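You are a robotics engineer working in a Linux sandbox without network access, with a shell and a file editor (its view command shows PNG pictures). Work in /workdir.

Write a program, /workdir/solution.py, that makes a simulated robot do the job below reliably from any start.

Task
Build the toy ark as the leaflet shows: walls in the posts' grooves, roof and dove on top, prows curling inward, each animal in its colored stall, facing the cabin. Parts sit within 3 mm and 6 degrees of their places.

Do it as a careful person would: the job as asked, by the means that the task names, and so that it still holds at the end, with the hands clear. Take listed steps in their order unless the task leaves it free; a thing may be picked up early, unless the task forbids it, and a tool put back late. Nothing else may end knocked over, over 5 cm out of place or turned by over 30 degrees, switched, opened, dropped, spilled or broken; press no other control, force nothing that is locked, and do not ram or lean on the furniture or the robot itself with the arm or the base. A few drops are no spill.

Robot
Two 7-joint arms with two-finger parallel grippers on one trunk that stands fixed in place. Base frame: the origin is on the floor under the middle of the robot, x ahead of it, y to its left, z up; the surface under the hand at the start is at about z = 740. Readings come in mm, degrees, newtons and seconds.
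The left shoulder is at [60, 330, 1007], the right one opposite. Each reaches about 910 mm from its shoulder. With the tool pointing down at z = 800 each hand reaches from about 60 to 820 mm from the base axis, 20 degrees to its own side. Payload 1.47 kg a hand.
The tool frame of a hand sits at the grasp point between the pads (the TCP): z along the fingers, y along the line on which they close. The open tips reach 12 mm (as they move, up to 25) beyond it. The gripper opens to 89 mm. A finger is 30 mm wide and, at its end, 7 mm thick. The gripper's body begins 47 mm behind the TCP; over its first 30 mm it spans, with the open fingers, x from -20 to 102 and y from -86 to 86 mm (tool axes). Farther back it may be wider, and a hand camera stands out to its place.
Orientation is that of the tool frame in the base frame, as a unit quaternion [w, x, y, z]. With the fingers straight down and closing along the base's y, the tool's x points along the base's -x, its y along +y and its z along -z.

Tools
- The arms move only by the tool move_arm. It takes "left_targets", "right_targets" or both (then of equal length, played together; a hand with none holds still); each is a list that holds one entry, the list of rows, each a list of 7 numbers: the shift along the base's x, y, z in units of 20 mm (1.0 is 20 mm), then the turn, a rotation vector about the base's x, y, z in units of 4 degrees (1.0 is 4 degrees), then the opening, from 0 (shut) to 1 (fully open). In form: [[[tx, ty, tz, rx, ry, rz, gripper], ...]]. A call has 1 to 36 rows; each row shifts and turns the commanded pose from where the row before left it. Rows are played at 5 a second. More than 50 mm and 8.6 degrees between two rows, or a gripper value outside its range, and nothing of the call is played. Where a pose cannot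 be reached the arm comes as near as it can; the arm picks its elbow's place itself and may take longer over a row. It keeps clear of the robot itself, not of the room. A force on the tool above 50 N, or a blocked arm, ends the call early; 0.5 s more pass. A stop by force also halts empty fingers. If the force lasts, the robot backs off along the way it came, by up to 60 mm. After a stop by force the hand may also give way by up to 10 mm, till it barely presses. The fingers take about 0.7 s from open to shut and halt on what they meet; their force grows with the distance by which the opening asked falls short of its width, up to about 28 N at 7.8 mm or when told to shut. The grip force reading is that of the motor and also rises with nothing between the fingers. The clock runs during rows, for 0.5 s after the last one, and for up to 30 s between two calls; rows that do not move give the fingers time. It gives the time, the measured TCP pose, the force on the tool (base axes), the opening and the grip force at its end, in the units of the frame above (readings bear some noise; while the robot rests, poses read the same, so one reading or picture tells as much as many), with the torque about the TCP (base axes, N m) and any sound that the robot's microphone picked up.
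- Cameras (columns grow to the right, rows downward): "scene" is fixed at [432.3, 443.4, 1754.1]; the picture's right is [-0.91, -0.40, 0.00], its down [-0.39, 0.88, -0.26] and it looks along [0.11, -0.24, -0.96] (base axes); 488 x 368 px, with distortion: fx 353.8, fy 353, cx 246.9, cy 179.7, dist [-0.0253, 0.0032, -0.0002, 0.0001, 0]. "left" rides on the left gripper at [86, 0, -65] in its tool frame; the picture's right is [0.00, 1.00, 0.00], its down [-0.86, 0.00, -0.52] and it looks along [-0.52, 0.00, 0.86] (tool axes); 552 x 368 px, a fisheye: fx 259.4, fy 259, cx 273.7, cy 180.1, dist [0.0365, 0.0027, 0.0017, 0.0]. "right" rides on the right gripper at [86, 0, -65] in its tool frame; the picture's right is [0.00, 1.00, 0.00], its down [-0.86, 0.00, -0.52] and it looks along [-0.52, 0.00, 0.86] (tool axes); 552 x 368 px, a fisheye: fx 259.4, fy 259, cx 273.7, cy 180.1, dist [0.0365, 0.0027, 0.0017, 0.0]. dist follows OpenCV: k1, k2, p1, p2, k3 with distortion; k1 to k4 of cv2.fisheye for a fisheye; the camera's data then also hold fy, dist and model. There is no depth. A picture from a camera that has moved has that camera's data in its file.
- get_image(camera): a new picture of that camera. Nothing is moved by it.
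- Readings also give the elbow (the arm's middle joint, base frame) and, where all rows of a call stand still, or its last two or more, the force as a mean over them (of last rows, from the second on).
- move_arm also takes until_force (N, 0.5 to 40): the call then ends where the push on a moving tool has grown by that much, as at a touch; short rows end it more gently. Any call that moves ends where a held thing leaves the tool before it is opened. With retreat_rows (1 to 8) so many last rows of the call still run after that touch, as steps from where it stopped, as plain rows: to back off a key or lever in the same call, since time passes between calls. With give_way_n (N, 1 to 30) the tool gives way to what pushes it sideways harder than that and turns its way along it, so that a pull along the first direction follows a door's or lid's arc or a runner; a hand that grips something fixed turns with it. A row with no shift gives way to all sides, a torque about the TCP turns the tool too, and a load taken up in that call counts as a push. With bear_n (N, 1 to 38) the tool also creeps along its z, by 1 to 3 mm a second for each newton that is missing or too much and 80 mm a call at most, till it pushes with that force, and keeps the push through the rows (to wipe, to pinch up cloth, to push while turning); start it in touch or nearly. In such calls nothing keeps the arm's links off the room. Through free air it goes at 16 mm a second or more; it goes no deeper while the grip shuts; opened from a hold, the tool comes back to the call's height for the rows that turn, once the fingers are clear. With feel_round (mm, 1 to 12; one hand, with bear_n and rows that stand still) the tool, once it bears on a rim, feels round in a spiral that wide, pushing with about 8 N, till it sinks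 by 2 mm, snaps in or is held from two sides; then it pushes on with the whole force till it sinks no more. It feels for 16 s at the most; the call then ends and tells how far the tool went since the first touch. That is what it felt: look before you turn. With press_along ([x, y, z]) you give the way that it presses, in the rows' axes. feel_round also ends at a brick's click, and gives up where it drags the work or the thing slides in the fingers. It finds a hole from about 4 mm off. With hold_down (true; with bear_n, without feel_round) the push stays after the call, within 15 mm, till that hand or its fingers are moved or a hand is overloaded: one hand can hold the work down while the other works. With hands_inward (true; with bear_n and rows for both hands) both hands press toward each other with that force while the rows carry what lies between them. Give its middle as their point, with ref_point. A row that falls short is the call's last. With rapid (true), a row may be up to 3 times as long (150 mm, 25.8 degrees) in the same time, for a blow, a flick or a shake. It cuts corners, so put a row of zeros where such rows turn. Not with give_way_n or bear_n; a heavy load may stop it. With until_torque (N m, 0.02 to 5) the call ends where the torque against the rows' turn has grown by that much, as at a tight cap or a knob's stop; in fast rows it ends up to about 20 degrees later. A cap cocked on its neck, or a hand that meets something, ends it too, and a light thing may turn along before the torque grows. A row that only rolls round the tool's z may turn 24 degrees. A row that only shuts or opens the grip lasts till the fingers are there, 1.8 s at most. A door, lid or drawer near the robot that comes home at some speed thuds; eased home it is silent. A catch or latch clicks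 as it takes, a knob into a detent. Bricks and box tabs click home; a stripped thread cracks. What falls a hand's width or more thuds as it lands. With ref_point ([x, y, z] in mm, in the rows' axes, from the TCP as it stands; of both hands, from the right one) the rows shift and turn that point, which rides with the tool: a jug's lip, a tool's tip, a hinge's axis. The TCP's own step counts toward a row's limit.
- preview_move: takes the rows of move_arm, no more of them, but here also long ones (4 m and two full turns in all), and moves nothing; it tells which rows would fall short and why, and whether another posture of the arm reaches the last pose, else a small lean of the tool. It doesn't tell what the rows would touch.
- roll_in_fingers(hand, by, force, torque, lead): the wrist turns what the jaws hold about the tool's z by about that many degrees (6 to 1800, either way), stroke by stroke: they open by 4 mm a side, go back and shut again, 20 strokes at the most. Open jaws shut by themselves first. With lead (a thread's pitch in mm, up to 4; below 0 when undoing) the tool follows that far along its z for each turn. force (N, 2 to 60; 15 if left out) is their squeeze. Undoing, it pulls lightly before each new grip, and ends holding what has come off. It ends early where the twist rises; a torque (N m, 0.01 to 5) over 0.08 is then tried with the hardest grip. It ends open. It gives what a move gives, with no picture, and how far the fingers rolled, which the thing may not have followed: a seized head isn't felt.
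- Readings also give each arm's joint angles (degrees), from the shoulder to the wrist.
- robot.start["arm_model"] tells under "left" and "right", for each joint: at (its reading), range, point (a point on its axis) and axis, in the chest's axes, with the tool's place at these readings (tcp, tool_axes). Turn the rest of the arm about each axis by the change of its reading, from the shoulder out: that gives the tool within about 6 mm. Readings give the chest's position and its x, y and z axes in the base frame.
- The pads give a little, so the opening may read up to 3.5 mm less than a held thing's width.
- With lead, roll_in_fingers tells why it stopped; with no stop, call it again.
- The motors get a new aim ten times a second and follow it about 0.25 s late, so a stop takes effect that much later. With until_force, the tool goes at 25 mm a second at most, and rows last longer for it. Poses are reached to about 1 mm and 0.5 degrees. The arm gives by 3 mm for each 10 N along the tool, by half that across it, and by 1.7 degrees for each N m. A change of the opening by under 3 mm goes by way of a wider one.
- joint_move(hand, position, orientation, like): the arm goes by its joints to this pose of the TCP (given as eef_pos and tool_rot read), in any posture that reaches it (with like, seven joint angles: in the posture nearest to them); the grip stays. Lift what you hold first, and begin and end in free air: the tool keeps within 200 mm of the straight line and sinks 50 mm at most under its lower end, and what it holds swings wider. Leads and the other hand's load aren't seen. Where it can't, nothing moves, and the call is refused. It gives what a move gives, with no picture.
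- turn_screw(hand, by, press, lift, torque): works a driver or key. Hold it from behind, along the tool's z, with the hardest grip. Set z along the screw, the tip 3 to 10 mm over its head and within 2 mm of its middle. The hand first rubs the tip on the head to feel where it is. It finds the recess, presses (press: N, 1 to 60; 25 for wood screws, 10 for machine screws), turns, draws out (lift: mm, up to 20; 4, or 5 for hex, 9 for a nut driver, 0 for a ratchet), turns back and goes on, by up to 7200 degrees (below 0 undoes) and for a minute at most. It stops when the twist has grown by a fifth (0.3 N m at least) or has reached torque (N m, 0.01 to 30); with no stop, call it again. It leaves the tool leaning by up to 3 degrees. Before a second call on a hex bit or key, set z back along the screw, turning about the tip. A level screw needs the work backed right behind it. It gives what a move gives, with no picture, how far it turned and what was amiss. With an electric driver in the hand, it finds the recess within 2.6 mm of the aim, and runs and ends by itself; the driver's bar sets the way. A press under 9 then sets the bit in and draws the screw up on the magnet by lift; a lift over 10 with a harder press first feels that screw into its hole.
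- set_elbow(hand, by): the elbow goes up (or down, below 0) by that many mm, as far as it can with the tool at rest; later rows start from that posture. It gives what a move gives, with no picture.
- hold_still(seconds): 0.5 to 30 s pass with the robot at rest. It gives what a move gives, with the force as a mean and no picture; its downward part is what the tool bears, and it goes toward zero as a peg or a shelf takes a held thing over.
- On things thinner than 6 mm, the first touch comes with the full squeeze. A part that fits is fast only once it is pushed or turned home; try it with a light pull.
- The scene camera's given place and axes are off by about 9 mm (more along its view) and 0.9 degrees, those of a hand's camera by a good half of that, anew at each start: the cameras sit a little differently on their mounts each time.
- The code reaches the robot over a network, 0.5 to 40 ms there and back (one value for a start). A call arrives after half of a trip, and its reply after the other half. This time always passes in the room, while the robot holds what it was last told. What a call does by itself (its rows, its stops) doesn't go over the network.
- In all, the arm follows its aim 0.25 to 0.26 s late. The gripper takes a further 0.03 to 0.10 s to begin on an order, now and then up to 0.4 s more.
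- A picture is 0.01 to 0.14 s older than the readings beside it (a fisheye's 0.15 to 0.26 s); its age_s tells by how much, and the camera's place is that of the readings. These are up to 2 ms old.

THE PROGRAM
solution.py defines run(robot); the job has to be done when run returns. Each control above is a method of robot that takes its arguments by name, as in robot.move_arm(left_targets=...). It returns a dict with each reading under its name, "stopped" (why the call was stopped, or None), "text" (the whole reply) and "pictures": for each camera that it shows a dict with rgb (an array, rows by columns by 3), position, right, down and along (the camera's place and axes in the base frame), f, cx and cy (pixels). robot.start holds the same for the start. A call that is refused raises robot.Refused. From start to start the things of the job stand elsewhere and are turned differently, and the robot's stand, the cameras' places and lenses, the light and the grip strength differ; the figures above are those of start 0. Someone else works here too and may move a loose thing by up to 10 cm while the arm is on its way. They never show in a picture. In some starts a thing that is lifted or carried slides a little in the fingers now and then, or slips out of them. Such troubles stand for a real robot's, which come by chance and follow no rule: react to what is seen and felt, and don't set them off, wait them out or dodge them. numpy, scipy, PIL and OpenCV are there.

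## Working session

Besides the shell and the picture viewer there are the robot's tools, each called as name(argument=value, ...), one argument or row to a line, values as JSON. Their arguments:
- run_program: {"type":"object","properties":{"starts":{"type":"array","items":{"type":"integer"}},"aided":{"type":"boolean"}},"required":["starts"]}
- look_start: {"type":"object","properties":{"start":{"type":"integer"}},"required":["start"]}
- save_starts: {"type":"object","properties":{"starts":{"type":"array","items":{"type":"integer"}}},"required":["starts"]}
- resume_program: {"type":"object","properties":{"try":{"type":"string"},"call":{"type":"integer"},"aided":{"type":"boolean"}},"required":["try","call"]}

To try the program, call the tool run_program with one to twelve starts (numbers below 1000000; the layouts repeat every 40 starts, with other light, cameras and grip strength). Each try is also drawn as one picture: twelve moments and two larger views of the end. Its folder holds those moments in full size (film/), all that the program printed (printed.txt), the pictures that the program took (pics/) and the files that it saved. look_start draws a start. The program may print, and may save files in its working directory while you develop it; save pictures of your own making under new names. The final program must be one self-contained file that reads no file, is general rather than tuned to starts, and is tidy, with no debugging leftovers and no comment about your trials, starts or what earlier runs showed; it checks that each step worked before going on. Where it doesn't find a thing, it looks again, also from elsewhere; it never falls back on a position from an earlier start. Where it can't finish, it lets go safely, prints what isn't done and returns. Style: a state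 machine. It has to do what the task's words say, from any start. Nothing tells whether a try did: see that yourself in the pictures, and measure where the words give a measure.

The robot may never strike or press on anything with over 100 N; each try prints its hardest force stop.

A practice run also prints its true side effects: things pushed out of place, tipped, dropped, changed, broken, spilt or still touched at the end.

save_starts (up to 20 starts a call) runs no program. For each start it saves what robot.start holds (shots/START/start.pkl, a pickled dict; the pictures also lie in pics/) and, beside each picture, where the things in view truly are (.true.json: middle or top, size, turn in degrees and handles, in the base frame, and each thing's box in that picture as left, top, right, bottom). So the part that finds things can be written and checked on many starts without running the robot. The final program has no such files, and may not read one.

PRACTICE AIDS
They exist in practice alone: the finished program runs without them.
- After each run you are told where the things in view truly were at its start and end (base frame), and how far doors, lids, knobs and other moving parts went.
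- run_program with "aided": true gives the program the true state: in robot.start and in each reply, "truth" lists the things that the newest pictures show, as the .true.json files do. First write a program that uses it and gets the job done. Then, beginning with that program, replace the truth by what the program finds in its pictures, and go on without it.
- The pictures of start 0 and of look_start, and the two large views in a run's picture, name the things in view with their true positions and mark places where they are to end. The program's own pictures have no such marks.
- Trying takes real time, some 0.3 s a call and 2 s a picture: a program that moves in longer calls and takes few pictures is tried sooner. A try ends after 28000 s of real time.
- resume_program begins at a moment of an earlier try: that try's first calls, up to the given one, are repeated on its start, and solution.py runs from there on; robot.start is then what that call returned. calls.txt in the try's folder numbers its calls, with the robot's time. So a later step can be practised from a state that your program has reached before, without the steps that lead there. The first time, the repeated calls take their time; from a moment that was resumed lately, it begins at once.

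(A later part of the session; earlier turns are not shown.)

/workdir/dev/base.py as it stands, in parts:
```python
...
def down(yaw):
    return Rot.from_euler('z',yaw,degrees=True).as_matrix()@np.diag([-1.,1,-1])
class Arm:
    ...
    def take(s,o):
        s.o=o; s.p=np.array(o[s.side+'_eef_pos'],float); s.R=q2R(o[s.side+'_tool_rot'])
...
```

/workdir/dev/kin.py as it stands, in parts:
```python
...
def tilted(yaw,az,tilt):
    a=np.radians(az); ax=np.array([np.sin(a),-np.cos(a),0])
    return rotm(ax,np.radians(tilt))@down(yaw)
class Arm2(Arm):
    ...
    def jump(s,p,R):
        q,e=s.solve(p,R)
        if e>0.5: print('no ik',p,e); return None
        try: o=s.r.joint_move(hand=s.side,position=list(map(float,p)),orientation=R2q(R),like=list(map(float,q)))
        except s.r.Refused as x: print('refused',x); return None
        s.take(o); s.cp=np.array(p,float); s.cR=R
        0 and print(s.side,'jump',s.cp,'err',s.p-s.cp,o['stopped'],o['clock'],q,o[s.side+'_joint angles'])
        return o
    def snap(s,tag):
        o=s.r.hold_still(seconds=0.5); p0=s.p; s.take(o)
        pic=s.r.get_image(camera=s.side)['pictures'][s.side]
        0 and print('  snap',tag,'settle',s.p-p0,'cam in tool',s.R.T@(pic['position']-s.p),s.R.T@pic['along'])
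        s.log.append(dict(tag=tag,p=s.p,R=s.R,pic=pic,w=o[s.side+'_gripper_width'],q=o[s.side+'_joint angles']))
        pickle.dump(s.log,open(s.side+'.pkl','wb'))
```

View /workdir/view/a.png

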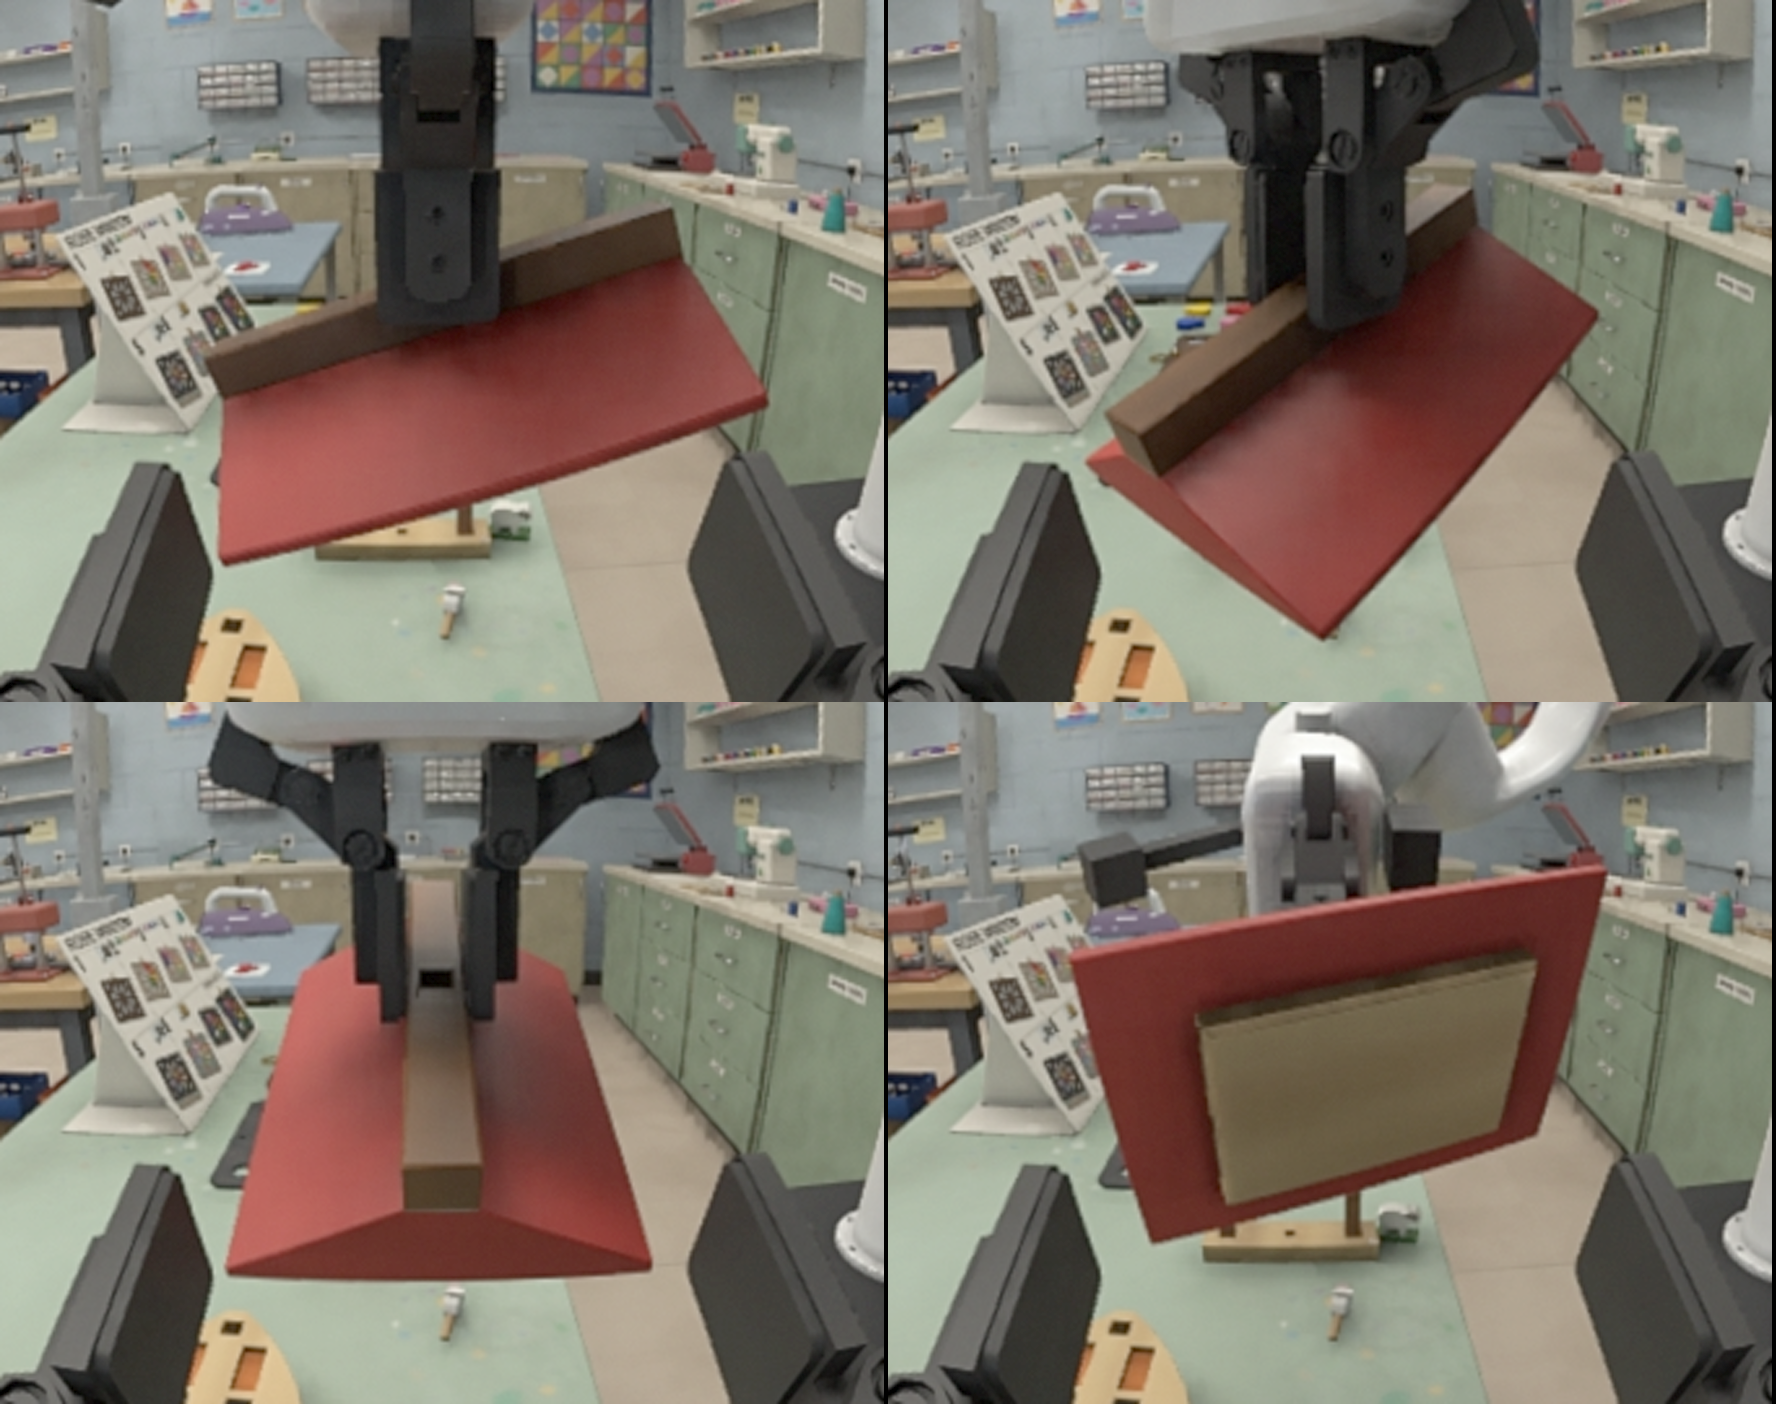

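```bash
cd /workdir; cat > dev/e8.py <<'E'
def run(robot):
    T=robot.start['truth']; h=[t for t in T if t['name']=='ark hull'][0]; H=np.array(h['centre'],float); H[2]=794
    pickle.dump(T,open('truth.pkl','wb'))
    A={s:Arm2(robot,s) for s in ('left','right')}; L,R=A['left'],A['right']
    def park(a): a.jump([330,a.sg*520,1080],down(180))
    park(L); park(R)
    for a in (L,R):
        s=a.sg
        for x,y,z,yaw,t in ((500,400,980,180,15),(640,380,980,180,35),(560,330,960,-90*s,0),(430,170,960,-45*s,0),(520,60,980,90*s,0),(620,80,980,180,35)):
            if a.jump([x,y*s,z],tilted(yaw,0,t)): a.snap('survey')
        for off,yaw,t,z in ((90,180,0,885),(130,-90*s,0,885),(20,90*s,0,885),(60,180,30,900)):
            p=H+[0,off*s,0]; p[2]=z; sh=np.array([60,330*s,z]); d=np.linalg.norm(p-sh)
            if d>690+3*t: p=sh+(p-sh)*(690+3*t)/d
            if a.jump(p,tilted(yaw,0,t)): a.snap('hull')
        if H[0]==681 and H[1]==-45:
            f=open(a.side+'_conv.txt','w')
            for P,Rg in (((600,s*120,930),down(90*s)),((680,s*100,900),tilted(180,0,15)),((480,s*300,930),down(170))):
                P=np.array(P,float); a.jump(P,Rg)
                def err(tag): print(tag,a.p-P,Rot.from_matrix(a.R@Rg.T).as_rotvec(degrees=True),a.o['clock'],a.o[a.side+'_joint angles'],file=f)
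                def row(d,w,n=1,z=0,**k):
                    o=robot.move_arm(**{a.side+'_targets':[[[*map(float,np.array(d)/20/n),*map(float,np.array(w)/4/n),1.]]*n+[[0,0,0,0,0,0,1.]]*z]},**k); a.take(o)
                err('jump'); row([0,0,0],[0,0,0]); err('zero')
                for k in range(4):
                    row(P-a.p,Rot.from_matrix(Rg@a.R.T).as_rotvec(degrees=True)); err('corr')
                for k in range(4):
                    P=P-[0,0,4]; row([0,0,-4],[0,0,0],2,until_force=3); err('down4')
                for k in range(3):
                    row(P-a.p,Rot.from_matrix(Rg@a.R.T).as_rotvec(degrees=True)); err('corr')
                P=P-[0,0,16]; row([0,0,-16],[0,0,0],4,until_force=3); err('down16')
                a.take(robot.hold_still(seconds=1)); err('hold')
                P=P+[.4,0,0]; row([.4,0,0],[0,0,0]); err('x.4')
                P=P+[0,.4,0]; row([0,.4,0],[0,0,0]); err('y.4')
                P=P+[-.8,0,0]; row([-.8,0,0],[0,0,0]); err('x-.8')
                P=P+[0,0,32]; row([0,0,32],[0,0,0],2); err('up32')
                a.take(robot.hold_still(seconds=1)); err('hold')
            f.close()
        park(a)
E
cat dev/base.py dev/kin.py dev/cam.py dev/e8.py > solution.py
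```

```text
(no output)
```

run_program(
  starts=[1,0,3,7,11,22,32,30],
  aided=true,
)

```text
start 1: the program ran to its end; ended at 201 s after 184 calls; force stops 0; side effects: none; picture: runs/012_start1/film.png
truly, at the start (base frame, mm): ark hull middle [681.0, -45.0, 767.0], turned -78.0 degrees; grooved post middle [440.0, 218.0, 783.0], turned -85.0 degrees; grooved post middle [478.0, 286.0, 783.0], turned 2.0 degrees; grooved post middle [480.0, 228.0, 783.0], turned -21.0 degrees; grooved post middle [535.0, 271.0, 783.0], turned 84.0 degrees; door wall middle [675.0, 246.0, 782.0], turned 0.0 degrees; window wall middle [675.0, 322.0, 782.0], turned 0.0 degrees; end wall middle [675.0, 284.0, 782.0], turned 0.0 degrees; end wall middle [675.0, 208.0, 782.0], turned 0.0 degrees; ark roof middle [803.0, -363.0, 765.0], turned -8.0 degrees; curled prow middle [487.0, -399.0, 781.0], turned -90.0 degrees; curled prow middle [603.0, -399.0, 781.0], turned -90.0 degrees; wooden dove middle [546.0, -297.0, 765.0], turned -7.0 degrees; wooden sheep middle [463.0, 172.0, 759.0], turned 23.0 degrees; wooden sheep middle [494.0, -181.0, 759.0], turned -90.0 degrees; wooden giraffe middle [531.0, -238.0, 780.0], turned 159.0 degrees
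truly, at the end (base frame, mm): ark hull middle [681.0, -45.0, 767.0], turned -78.0 degrees; grooved post middle [440.0, 218.0, 783.0], turned -85.0 degrees; grooved post middle [478.0, 286.0, 783.0], turned 2.0 degrees; grooved post middle [480.0, 228.0, 783.0], turned -21.0 degrees; grooved post middle [535.0, 271.0, 783.0], turned 84.0 degrees; door wall middle [675.0, 246.0, 782.0], turned 0.0 degrees; window wall middle [675.0, 322.0, 782.0], turned 0.0 degrees; end wall middle [675.0, 284.0, 782.0], turned 0.0 degrees; end wall middle [675.0, 208.0, 782.0], turned 0.0 degrees; ark roof middle [803.0, -363.0, 765.0], turned -8.0 degrees; curled prow middle [487.0, -399.0, 781.0], turned -90.0 degrees; curled prow middle [603.0, -399.0, 781.0], turned -90.0 degrees; wooden dove middle [546.0, -297.0, 765.0], turned -7.0 degrees; wooden sheep middle [463.0, 172.0, 759.0], turned 23.0 degrees; wooden sheep middle [494.0, -181.0, 759.0], turned -90.0 degrees; wooden giraffe middle [531.0, -238.0, 780.0], turned 159.0 degrees

start 0: the program ran to its end; ended at 85 s after 64 calls; force stops 0; side effects: none; picture: runs/012_start0/film.png
truly, at the start (base frame, mm): ark hull middle [717.0, 163.0, 767.0], turned -86.0 degrees; grooved post middle [526.0, 426.0, 783.0], turned -112.0 degrees; grooved post middle [447.0, 457.0, 783.0], turned 28.0 degrees; grooved post middle [537.0, 522.0, 783.0], turned 14.0 degrees; grooved post middle [543.0, 475.0, 783.0], turned 65.0 degrees; door wall middle [675.0, 446.0, 782.0], turned 0.0 degrees; window wall middle [675.0, 522.0, 782.0], turned 0.0 degrees; end wall middle [675.0, 484.0, 782.0], turned 0.0 degrees; end wall middle [675.0, 408.0, 782.0], turned 0.0 degrees; ark roof middle [772.0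, -160.0, 765.0], turned 130.0 degrees; curled prow middle [487.0, -199.0, 781.0], turned -90.0 degrees; curled prow middle [603.0, -199.0, 781.0], turned -90.0 degrees; wooden dove middle [585.0, 21.0, 765.0], turned 42.0 degrees; wooden sheep middle [484.0, 315.0, 759.0], turned -165.0 degrees; wooden sheep middle [479.0, 149.0, 759.0], turned 159.0 degrees; wooden giraffe middle [577.0, 210.0, 780.0], turned -21.0 degrees
truly, at the end (base frame, mm): ark hull middle [717.0, 163.0, 767.0], turned -86.0 degrees; grooved post middle [526.0, 426.0, 783.0], turned -112.0 degrees; grooved post middle [447.0, 457.0, 783.0], turned 28.0 degrees; grooved post middle [537.0, 522.0, 783.0], turned 14.0 degrees; grooved post middle [543.0, 475.0, 783.0], turned 65.0 degrees; door wall middle [675.0, 446.0, 782.0], turned 0.0 degrees; window wall middle [675.0, 522.0, 782.0], turned 0.0 degrees; end wall middle [675.0, 484.0, 782.0], turned 0.0 degrees; end wall middle [675.0, 408.0, 782.0], turned 0.0 degrees; ark roof middle [772.0, -160.0, 765.0], turned 130.0 degrees; curled prow middle [487.0, -199.0, 781.0], turned -90.0 degrees; curled prow middle [603.0, -199.0, 781.0], turned -90.0 degrees; wooden dove middle [585.0, 21.0, 765.0], turned 42.0 degrees; wooden sheep middle [484.0, 315.0, 759.0], turned -165.0 degrees; wooden sheep middle [479.0, 149.0, 759.0], turned 159.0 degrees; wooden giraffe middle [577.0, 210.0, 780.0], turned -21.0 degrees

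start 3: the program ran to its end; ended at 88 s after 64 calls; force stops 0; side effects: none; picture: runs/012_start3/film.png
truly, at the start (base frame, mm): ark hull middle [727.0, -78.0, 767.0], turned -90.0 degrees; grooved post middle [541.0, 204.0, 783.0], turned -92.0 degrees; grooved post middle [482.0, 251.0, 783.0], turned 14.0 degrees; grooved post middle [552.0, 321.0, 783.0], turned -16.0 degrees; grooved post middle [565.0, 141.0, 783.0], turned 115.0 degrees; door wall middle [725.0, 246.0, 782.0], turned 0.0 degrees; window wall middle [725.0, 322.0, 782.0], turned 0.0 degrees; end wall middle [725.0, 284.0, 782.0], turned 0.0 degrees; end wall middle [725.0, 208.0, 782.0], turned 0.0 degrees; ark roof middle [765.0, -381.0, 765.0], turned -79.0 degrees; curled prow middle [537.0, -399.0, 781.0], turned -90.0 degrees; curled prow middle [653.0, -399.0, 781.0], turned -90.0 degrees; wooden dove middle [638.0, -337.0, 765.0], turned 62.0 degrees; wooden sheep middle [581.0, -229.0, 759.0], turned -161.0 degrees; wooden sheep middle [580.0, -64.0, 759.0], turned 100.0 degrees; wooden giraffe middle [853.0, -6.0, 780.0], turned 112.0 degrees
truly, at the end (base frame, mm): ark hull middle [727.0, -78.0, 767.0], turned -90.0 degrees; grooved post middle [541.0, 204.0, 783.0], turned -92.0 degrees; grooved post middle [482.0, 251.0, 783.0], turned 14.0 degrees; grooved post middle [552.0, 321.0, 783.0], turned -16.0 degrees; grooved post middle [565.0, 141.0, 783.0], turned 115.0 degrees; door wall middle [725.0, 246.0, 782.0], turned 0.0 degrees; window wall middle [725.0, 322.0, 782.0], turned 0.0 degrees; end wall middle [725.0, 284.0, 782.0], turned 0.0 degrees; end wall middle [725.0, 208.0, 782.0], turned 0.0 degrees; ark roof middle [765.0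, -381.0, 765.0], turned -79.0 degrees; curled prow middle [537.0, -399.0, 781.0], turned -90.0 degrees; curled prow middle [653.0, -399.0, 781.0], turned -90.0 degrees; wooden dove middle [638.0, -337.0, 765.0], turned 62.0 degrees; wooden sheep middle [581.0, -229.0, 759.0], turned -161.0 degrees; wooden sheep middle [580.0, -64.0, 759.0], turned 100.0 degrees; wooden giraffe middle [853.0, -6.0, 780.0], turned 112.0 degrees

start 7: the program ran to its end; ended at 85 s after 64 calls; force stops 0; side effects: none; picture: runs/012_start7/film.png
truly, at the start (base frame, mm): ark hull middle [694.0, -44.0, 767.0], turned -91.0 degrees; grooved post middle [456.0, 323.0, 783.0], turned -114.0 degrees; grooved post middle [467.0, 238.0, 783.0], turned -13.0 degrees; grooved post middle [548.0, 304.0, 783.0], turned -16.0 degrees; grooved post middle [546.0, 221.0, 783.0], turned 81.0 degrees; door wall middle [675.0, 246.0, 782.0], turned 0.0 degrees; window wall middle [675.0, 322.0, 782.0], turned 0.0 degrees; end wall middle [675.0, 284.0, 782.0], turned 0.0 degrees; end wall middle [675.0, 208.0, 782.0], turned 0.0 degrees; ark roof middle [831.0, -393.0, 765.0], turned 105.0 degrees; curled prow middle [487.0, -399.0, 781.0], turned -90.0 degrees; curled prow middle [603.0, -399.0, 781.0], turned -90.0 degrees; wooden dove middle [694.0, -336.0, 765.0], turned 66.0 degrees; wooden sheep middle [523.0, -262.0, 759.0], turned 9.0 degrees; wooden sheep middle [478.0, -64.0, 759.0], turned -178.0 degrees; wooden giraffe middle [603.0, 237.0, 780.0], turned -91.0 degrees
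truly, at the end (base frame, mm): ark hull middle [694.0, -44.0, 767.0], turned -91.0 degrees; grooved post middle [456.0, 323.0, 783.0], turned -114.0 degrees; grooved post middle [467.0, 238.0, 783.0], turned -13.0 degrees; grooved post middle [548.0, 304.0, 783.0], turned -16.0 degrees; grooved post middle [546.0, 221.0, 783.0], turned 81.0 degrees; door wall middle [675.0, 246.0, 782.0], turned 0.0 degrees; window wall middle [675.0, 322.0, 782.0], turned 0.0 degrees; end wall middle [675.0, 284.0, 782.0], turned 0.0 degrees; end wall middle [675.0, 208.0, 782.0], turned 0.0 degrees; ark roof middle [831.0, -393.0, 765.0], turned 105.0 degrees; curled prow middle [487.0, -399.0, 781.0], turned -90.0 degrees; curled prow middle [603.0, -399.0, 781.0], turned -90.0 degrees; wooden dove middle [694.0, -336.0, 765.0], turned 66.0 degrees; wooden sheep middle [523.0, -262.0, 759.0], turned 9.0 degrees; wooden sheep middle [478.0, -64.0, 759.0], turned -178.0 degrees; wooden giraffe middle [603.0, 237.0, 780.0], turned -91.0 degrees

start 11: the program ran to its end; ended at 86 s after 64 calls; force stops 0; side effects: none; picture: runs/012_start11/film.png
truly, at the start (base frame, mm): ark hull middle [727.0, 22.0, 767.0], turned -90.0 degrees; grooved post middle [512.0, 370.0, 783.0], turned -111.0 degrees; grooved post middle [620.0, 312.0, 783.0], turned 6.0 degrees; grooved post middle [633.0, 374.0, 783.0], turned 0.0 degrees; grooved post middle [580.0, 340.0, 783.0], turned 61.0 degrees; door wall middle [725.0, 296.0, 782.0], turned 0.0 degrees; window wall middle [725.0, 372.0, 782.0], turned 0.0 degrees; end wall middle [725.0, 334.0, 782.0], turned 0.0 degrees; end wall middle [725.0, 258.0, 782.0], turned 0.0 degrees; ark roof middle [927.0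, -332.0, 765.0], turned -33.0 degrees; curled prow middle [537.0, -349.0, 781.0], turned -90.0 degrees; curled prow middle [653.0, -349.0, 781.0], turned -90.0 degrees; wooden dove middle [587.0, -159.0, 765.0], turned -140.0 degrees; wooden sheep middle [517.0, -118.0, 759.0], turned 9.0 degrees; wooden sheep middle [850.0, -23.0, 759.0], turned -83.0 degrees; wooden giraffe middle [627.0, -92.0, 780.0], turned 82.0 degrees
truly, at the end (base frame, mm): ark hull middle [727.0, 22.0, 767.0], turned -90.0 degrees; grooved post middle [512.0, 370.0, 783.0], turned -111.0 degrees; grooved post middle [620.0, 312.0, 783.0], turned 6.0 degrees; grooved post middle [633.0, 374.0, 783.0], turned 0.0 degrees; grooved post middle [580.0, 340.0, 783.0], turned 61.0 degrees; door wall middle [725.0, 296.0, 782.0], turned 0.0 degrees; window wall middle [725.0, 372.0, 782.0], turned 0.0 degrees; end wall middle [725.0, 334.0, 782.0], turned 0.0 degrees; end wall middle [725.0, 258.0, 782.0], turned 0.0 degrees; ark roof middle [927.0, -332.0, 765.0], turned -33.0 degrees; curled prow middle [537.0, -349.0, 781.0], turned -90.0 degrees; curled prow middle [653.0, -349.0, 781.0], turned -90.0 degrees; wooden dove middle [587.0, -159.0, 765.0], turned -140.0 degrees; wooden sheep middle [517.0, -118.0, 759.0], turned 9.0 degrees; wooden sheep middle [850.0, -23.0, 759.0], turned -83.0 degrees; wooden giraffe middle [627.0, -92.0, 780.0], turned 82.0 degrees

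start 22: the program ran to its end; ended at 86 s after 64 calls; force stops 0; side effects: none; picture: runs/012_start22/film.png
truly, at the start (base frame, mm): ark hull middle [743.0, -29.0, 767.0], turned 76.0 degrees; grooved post middle [622.0, 239.0, 783.0], turned -102.0 degrees; grooved post middle [491.0, 280.0, 783.0], turned 22.0 degrees; grooved post middle [632.0, 304.0, 783.0], turned 2.0 degrees; grooved post middle [560.0, 290.0, 783.0], turned 91.0 degrees; door wall middle [725.0, 246.0, 782.0], turned 0.0 degrees; window wall middle [725.0, 322.0, 782.0], turned 0.0 degrees; end wall middle [725.0, 284.0, 782.0], turned 0.0 degrees; end wall middle [725.0, 208.0, 782.0], turned 0.0 degrees; ark roof middle [881.0, -385.0, 765.0], turned 173.0 degrees; curled prow middle [537.0, -399.0, 781.0], turned -90.0 degrees; curled prow middle [653.0, -399.0, 781.0], turned -90.0 degrees; wooden dove middle [584.0, -447.0, 746.0], turned -58.0 degrees; wooden sheep middle [556.0, 142.0, 759.0], turned -124.0 degrees; wooden sheep middle [515.0, -104.0, 759.0], turned 108.0 degrees; wooden giraffe middle [520.0, 26.0, 780.0], turned 84.0 degrees
truly, at the end (base frame, mm): ark hull middle [743.0, -29.0, 767.0], turned 76.0 degrees; grooved post middle [622.0, 239.0, 783.0], turned -102.0 degrees; grooved post middle [491.0, 280.0, 783.0], turned 22.0 degrees; grooved post middle [632.0, 304.0, 783.0], turned 2.0 degrees; grooved post middle [560.0, 290.0, 783.0], turned 91.0 degrees; door wall middle [725.0, 246.0, 782.0], turned 0.0 degrees; window wall middle [725.0, 322.0, 782.0], turned 0.0 degrees; end wall middle [725.0, 284.0, 782.0], turned 0.0 degrees; end wall middle [725.0, 208.0, 782.0], turned 0.0 degrees; ark roof middle [881.0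, -385.0, 765.0], turned 173.0 degrees; curled prow middle [537.0, -399.0, 781.0], turned -90.0 degrees; curled prow middle [653.0, -399.0, 781.0], turned -90.0 degrees; wooden dove middle [584.0, -447.0, 746.0], turned -58.0 degrees; wooden sheep middle [556.0, 142.0, 759.0], turned -124.0 degrees; wooden sheep middle [515.0, -104.0, 759.0], turned 108.0 degrees; wooden giraffe middle [520.0, 26.0, 780.0], turned 84.0 degrees

start 32: the program ran to its end; ended at 87 s after 64 calls; force stops 0; side effects: none; picture: runs/012_start32/film.png
truly, at the start (base frame, mm): ark hull middle [690.0, 42.0, 767.0], turned -87.0 degrees; grooved post middle [453.0, 311.0, 783.0], turned -67.0 degrees; grooved post middle [505.0, 251.0, 783.0], turned 18.0 degrees; grooved post middle [452.0, 440.0, 783.0], turned 27.0 degrees; grooved post middle [538.0, 334.0, 783.0], turned 116.0 degrees; door wall middle [675.0, 346.0, 782.0], turned 0.0 degrees; window wall middle [675.0, 422.0, 782.0], turned 0.0 degrees; end wall middle [675.0, 384.0, 782.0], turned 0.0 degrees; end wall middle [675.0, 308.0, 782.0], turned 0.0 degrees; ark roof middle [517.0, -154.0, 765.0], turned 72.0 degrees; curled prow middle [487.0, -299.0, 781.0], turned -90.0 degrees; curled prow middle [603.0, -299.0, 781.0], turned -90.0 degrees; wooden dove middle [632.0, -220.0, 765.0], turned 113.0 degrees; wooden sheep middle [772.0, 422.0, 759.0], turned 145.0 degrees; wooden sheep middle [559.0, -347.0, 759.0], turned 44.0 degrees; wooden giraffe middle [563.0, 178.0, 780.0], turned -116.0 degrees
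truly, at the end (base frame, mm): ark hull middle [690.0, 42.0, 767.0], turned -87.0 degrees; grooved post middle [453.0, 311.0, 783.0], turned -67.0 degrees; grooved post middle [505.0, 251.0, 783.0], turned 18.0 degrees; grooved post middle [452.0, 440.0, 783.0], turned 27.0 degrees; grooved post middle [538.0, 334.0, 783.0], turned 116.0 degrees; door wall middle [675.0, 346.0, 782.0], turned 0.0 degrees; window wall middle [675.0, 422.0, 782.0], turned 0.0 degrees; end wall middle [675.0, 384.0, 782.0], turned 0.0 degrees; end wall middle [675.0, 308.0, 782.0], turned 0.0 degrees; ark roof middle [517.0, -154.0, 765.0], turned 72.0 degrees; curled prow middle [487.0, -299.0, 781.0], turned -90.0 degrees; curled prow middle [603.0, -299.0, 781.0], turned -90.0 degrees; wooden dove middle [632.0, -220.0, 765.0], turned 113.0 degrees; wooden sheep middle [772.0, 422.0, 759.0], turned 145.0 degrees; wooden sheep middle [559.0, -347.0, 759.0], turned 44.0 degrees; wooden giraffe middle [563.0, 178.0, 780.0], turned -116.0 degrees

start 30: the program ran to its end; ended at 87 s after 64 calls; force stops 0; side effects: none; picture: runs/012_start30/film.png
truly, at the start (base frame, mm): ark hull middle [677.0, 98.0, 767.0], turned 78.0 degrees; grooved post middle [570.0, 399.0, 783.0], turned -90.0 degrees; grooved post middle [440.0, 352.0, 783.0], turned -28.0 degrees; grooved post middle [482.0, 475.0, 783.0], turned 35.0 degrees; grooved post middle [563.0, 477.0, 783.0], turned 99.0 degrees; door wall middle [675.0, 396.0, 782.0], turned 0.0 degrees; window wall middle [675.0, 472.0, 782.0], turned 0.0 degrees; end wall middle [675.0, 434.0, 782.0], turned 0.0 degrees; end wall middle [675.0, 358.0, 782.0], turned 0.0 degrees; ark roof middle [743.0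, -226.0, 765.0], turned 29.0 degrees; curled prow middle [487.0, -249.0, 781.0], turned -90.0 degrees; curled prow middle [603.0, -249.0, 781.0], turned -90.0 degrees; wooden dove middle [515.0, -312.0, 765.0], turned -65.0 degrees; wooden sheep middle [796.0, 376.0, 759.0], turned -159.0 degrees; wooden sheep middle [442.0, 291.0, 759.0], turned 65.0 degrees; wooden giraffe middle [471.0, -160.0, 780.0], turned -3.0 degrees
truly, at the end (base frame, mm): ark hull middle [677.0, 98.0, 767.0], turned 78.0 degrees; grooved post middle [570.0, 399.0, 783.0], turned -90.0 degrees; grooved post middle [440.0, 352.0, 783.0], turned -28.0 degrees; grooved post middle [482.0, 475.0, 783.0], turned 35.0 degrees; grooved post middle [563.0, 477.0, 783.0], turned 99.0 degrees; door wall middle [675.0, 396.0, 782.0], turned 0.0 degrees; window wall middle [675.0, 472.0, 782.0], turned 0.0 degrees; end wall middle [675.0, 434.0, 782.0], turned 0.0 degrees; end wall middle [675.0, 358.0, 782.0], turned 0.0 degrees; ark roof middle [743.0, -226.0, 765.0], turned 29.0 degrees; curled prow middle [487.0, -249.0, 781.0], turned -90.0 degrees; curled prow middle [603.0, -249.0, 781.0], turned -90.0 degrees; wooden dove middle [515.0, -312.0, 765.0], turned -65.0 degrees; wooden sheep middle [796.0, 376.0, 759.0], turned -159.0 degrees; wooden sheep middle [442.0, 291.0, 759.0], turned 65.0 degrees; wooden giraffe middle [471.0, -160.0, 780.0], turned -3.0 degrees
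```

```bash
cd /workdir; ls runs; cat runs/012_start1/left_conv.txt; du -sh runs; df -h . | tail -1
```

```text
002_start1
004_start0
005_start0
005_start1
005_start2
006_start26
006_start35
007_start26
008_start26
009_start26
009_start35
010_start17
010_start26
010_start35
011_start17
012_start0
012_start1
012_start11
012_start22
012_start3
012_start30
012_start32
012_start7
jump [0.2 0.9 0. ] [0.   0.   0.16] 46.7 [18.3, 22.7, 3.4, 93.3, -1.4, 64.1, -67.7]
zero [ 0.3  0.5 -0.2] [0.   0.   0.16] 47.4 [18.4, 22.7, 3.4, 93.2, -1.4, 64.1, -67.7]
corr [-0.3 -0.6 -0.1] [ 0.    0.   -0.32] 48.1 [18.4, 22.7, 3.5, 93.3, -1.5, 64.1, -68.0]
corr [ 0.1 -0.8  0.2] [0.08 0.08 0.16] 48.8 [18.5, 22.8, 3.4, 93.1, -1.5, 64.2, -67.5]
corr [0.5 0.5 0.6] [0.   0.   0.16] 49.5 [18.4, 22.8, 3.4, 93.0, -1.5, 64.2, -67.7]
corr [-0.3  0.6 -0.5] [ 0.    0.   -0.32] 50.2 [18.3, 22.7, 3.5, 93.4, -1.5, 64.0, -68.2]
down4 [-0.7 -0.2 -0.9] [ 0.    0.   -0.32] 51.1 [18.4, 22.9, 3.5, 93.8, -1.5, 63.3, -68.0]
down4 [-0.7  0.2 -1. ] [ 0.    0.16 -0.32] 52.1 [18.3, 23.0, 3.5, 94.3, -1.5, 62.8, -68.0]
down4 [-1.3  0.3 -1.3] [ 0.    0.16 -0.32] 53.0 [18.3, 23.3, 3.5, 94.7, -1.6, 62.1, -68.0]
down4 [-0.3 -0.3 -0.1] [ 0.    0.   -0.32] 53.9 [18.3, 23.5, 3.5, 94.9, -1.6, 61.7, -68.0]
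corr [ 0.   0.8 -0.4] [0.   0.   0.16] 54.6 [18.3, 23.5, 3.4, 94.8, -1.6, 61.7, -67.6]
corr [ 0.5 -0.8 -0.5] [0.   0.   0.16] 55.3 [18.4, 23.7, 3.5, 94.6, -1.6, 61.8, -67.5]
corr [-1.3  0.   0.8] [ 0.    0.16 -0.32] 56.0 [18.3, 23.3, 3.6, 94.9, -1.6, 61.9, -68.0]
down16 [-1.1  0.3  0. ] [ 0.    0.16 -0.32] 57.3 [18.2, 24.3, 3.6, 96.4, -1.7, 59.5, -67.9]
hold [-0.8  0.4  0.2] [ 0.    0.16 -0.32] 58.8 [18.2, 24.3, 3.6, 96.3, -1.7, 59.5, -67.9]
x.4 [-0.9  1.1  1.2] [ 0.    0.16 -0.32] 59.5 [18.1, 24.3, 3.6, 96.2, -1.7, 59.7, -68.0]
y.4 [-0.9  0.7  1.3] [ 0.    0.16 -0.32] 60.2 [18.1, 24.3, 3.6, 96.2, -1.7, 59.7, -68.0]
x-.8 [-0.1  0.7  1.2] [ 0.    0.16 -0.32] 60.9 [18.1, 24.3, 3.6, 96.2, -1.7, 59.7, -68.0]
up32 [-1.4  0.   0.1] [ 0.    0.16 -0.32] 61.8 [18.1, 22.4, 3.8, 93.7, -1.6, 64.0, -68.0]
hold [-1.3 -0.3  0.5] [ 0.    0.16 -0.32] 63.3 [18.1, 22.5, 3.8, 93.6, -1.6, 64.1, -68.0]
jump [0.1 0.2 0. ] [-0.23 -0.06 -0.03] 65.9 [22.2, 30.7, -0.5, 90.6, -7.2, 44.9, 26.2]
zero [-0.1  0.3  0.2] [-0.21  0.05 -0.14] 66.6 [22.1, 30.6, -0.5, 90.6, -7.2, 44.9, 26.1]
corr [ 0.6 -0.5  0.2] [ 0.17 -0.29  0.48] 67.3 [22.7, 30.9, -0.9, 90.3, -7.7, 45.0, 27.1]
corr [-0.8 -0.1 -0.2] [ 0.07  0.18 -0.57] 68.0 [22.2, 30.8, -0.5, 90.4, -7.3, 45.3, 25.8]
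corr [ 0.2 -0.1 -0.1] [ 0.24  0.18 -0.08] 68.8 [22.3, 31.0, -0.6, 90.0, -7.3, 45.6, 26.3]
corr [ 0.2 -0.1  0. ] [-0.06 -0.17  0.45] 69.5 [22.5, 30.7, -0.8, 90.6, -7.4, 44.7, 27.0]
down4 [-0.3  0.1  0. ] [-0.06 -0.17  0.45] 70.4 [22.5, 30.9, -0.8, 91.0, -7.5, 44.3, 27.1]
down4 [0.3 0.7 0. ] [-0.06 -0.17  0.45] 71.3 [22.4, 31.2, -0.9, 91.2, -7.5, 43.7, 27.0]
down4 [-0.1 -0.1  0.3] [-0.06 -0.17  0.45] 72.2 [22.5, 31.5, -0.9, 91.4, -7.6, 43.2, 27.2]
down4 [-0.2 -0.2 -0.1] [-0.06 -0.17  0.45] 73.1 [22.5, 31.8, -0.9, 91.6, -7.6, 42.7, 27.3]
corr [0.  0.1 0. ] [-0.11 -0.17 -0.01] 73.8 [22.3, 31.8, -0.7, 91.7, -7.6, 42.6, 26.6]
corr [ 0.  -0.1  0.1] [ 0.24  0.3  -0.08] 74.5 [22.3, 32.1, -0.7, 91.0, -7.5, 43.5, 26.6]
corr [0.2 0.  0.2] [-0.45 -0.06 -0.06] 75.2 [21.9, 31.8, -0.4, 91.6, -7.0, 42.7, 26.2]
down16 [ 0.8  0.4 -1. ] [-0.45  0.07 -0.06] 76.5 [22.0, 33.2, -0.6, 92.3, -7.2, 40.6, 26.4]
hold [ 0.9  0.3 -0.8] [-0.45 -0.06 -0.06] 78.0 [21.9, 33.2, -0.5, 92.3, -7.2, 40.6, 26.4]
x.4 [ 0.5  0.3 -0.8] [-0.45 -0.06 -0.06] 78.7 [21.9, 33.2, -0.5, 92.3, -7.2, 40.6, 26.4]
y.4 [ 0.5 -0.1 -0.8] [-0.45 -0.06 -0.06] 79.4 [21.9, 33.2, -0.5, 92.3, -7.2, 40.6, 26.4]
x-.8 [0.1 0.2 0.2] [-0.45 -0.06 -0.06] 80.2 [21.9, 32.9, -0.5, 92.6, -7.2, 40.6, 26.4]
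up32 [ 1.2  0.9 -0.2] [-0.57 -0.06 -0.07] 81.0 [21.7, 30.7, -0.3, 90.7, -6.8, 44.7, 25.8]
hold [ 1.2  1.  -0.2] [-0.45 -0.06 -0.06] 82.6 [21.8, 30.7, -0.3, 90.6, -6.8, 44.8, 25.8]
jump [0.  0.4 0.2] [-0.03 -0.34  0.24] 84.2 [7.5, -7.0, -3.3, 131.0, -0.6, 55.7, -5.3]
zero [0.1 0.4 0.4] [ 0.09 -0.24  0.13] 84.9 [7.5, -6.9, -3.3, 130.9, -0.6, 55.8, -5.3]
corr [-0.3 -0.3 -0.5] [-0.07  0.47  0.13] 85.6 [7.6, -6.4, -3.4, 130.4, -0.3, 56.5, -5.6]
corr [ 0.6 -0.2  0.2] [ 0.09 -0.24 -0.44] 86.3 [7.6, -6.8, -3.3, 130.8, -0.6, 55.8, -5.8]
corr [-0.4  0.3  0.2] [ 0.09 -0.24  0.13] 87.0 [7.5, -6.9, -3.3, 131.0, -0.6, 55.8, -5.3]
corr [-0.3  0.1 -0.3] [-0.34  0.03  0.13] 87.8 [7.5, -6.8, -3.5, 130.8, -0.1, 55.9, -5.8]
down4 [ 0.7 -0.3 -0.3] [-0.07  0.47  0.13] 88.7 [7.5, -6.0, -3.4, 130.6, -0.2, 55.8, -5.6]
down4 [ 0.1  0.3 -0.1] [-0.07  0.47  0.13] 89.6 [7.5, -5.8, -3.4, 131.1, -0.2, 55.2, -5.7]
down4 [ 0.2  0.  -0.1] [-0.07  0.47  0.13] 90.5 [7.5, -5.5, -3.4, 131.4, -0.2, 54.5, -5.7]
down4 [-0.2 -1.2  0. ] [-0.07  0.47  0.13] 91.4 [7.6, -5.2, -3.3, 131.9, -0.2, 53.7, -5.6]
corr [0.2 0.3 0.2] [-0.35 -0.08  0.13] 92.1 [7.4, -5.5, -3.5, 132.2, 0.0, 53.2, -6.0]
corr [0.1 0.1 0.2] [ 0.09 -0.24  0.13] 92.8 [7.5, -5.6, -3.3, 132.4, -0.5, 52.9, -5.4]
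corr [ 0.1  0.1 -0.8] [ 0.36  0.2  -0.33] 93.5 [7.5, -5.2, -3.3, 132.0, -0.7, 53.4, -5.6]
down16 [-0.4 -0.5 -0.4] [ 0.36  0.2  -0.33] 94.8 [7.5, -4.0, -3.2, 133.5, -0.7, 50.7, -5.5]
hold [-0.4 -0.4 -0.2] [ 0.36  0.2  -0.33] 96.3 [7.5, -4.0, -3.2, 133.5, -0.7, 50.7, -5.6]
x.4 [-0.9 -0.5 -0.3] [ 0.36  0.2  -0.33] 97.0 [7.5, -4.0, -3.2, 133.5, -0.7, 50.7, -5.6]
y.4 [-0.5  0.2 -1.4] [ 0.36  0.2  -0.33] 97.7 [7.5, -3.8, -3.3, 133.5, -0.7, 50.5, -5.7]
x-.8 [-0.5  0.7 -1.1] [ 0.36  0.2  -0.33] 98.4 [7.4, -4.0, -3.3, 133.7, -0.7, 50.5, -5.7]
up32 [-0.6  1.6 -0.7] [ 0.36  0.2  -0.33] 99.3 [7.3, -6.8, -3.3, 130.9, -0.8, 56.0, -5.8]
hold [-0.4  1.5 -0.8] [ 0.36  0.2  -0.33] 100.8 [7.3, -6.7, -3.3, 130.8, -0.8, 56.1, -5.8]
395M	runs
/dev/vda        252G  1.9G   80G   3% /
```

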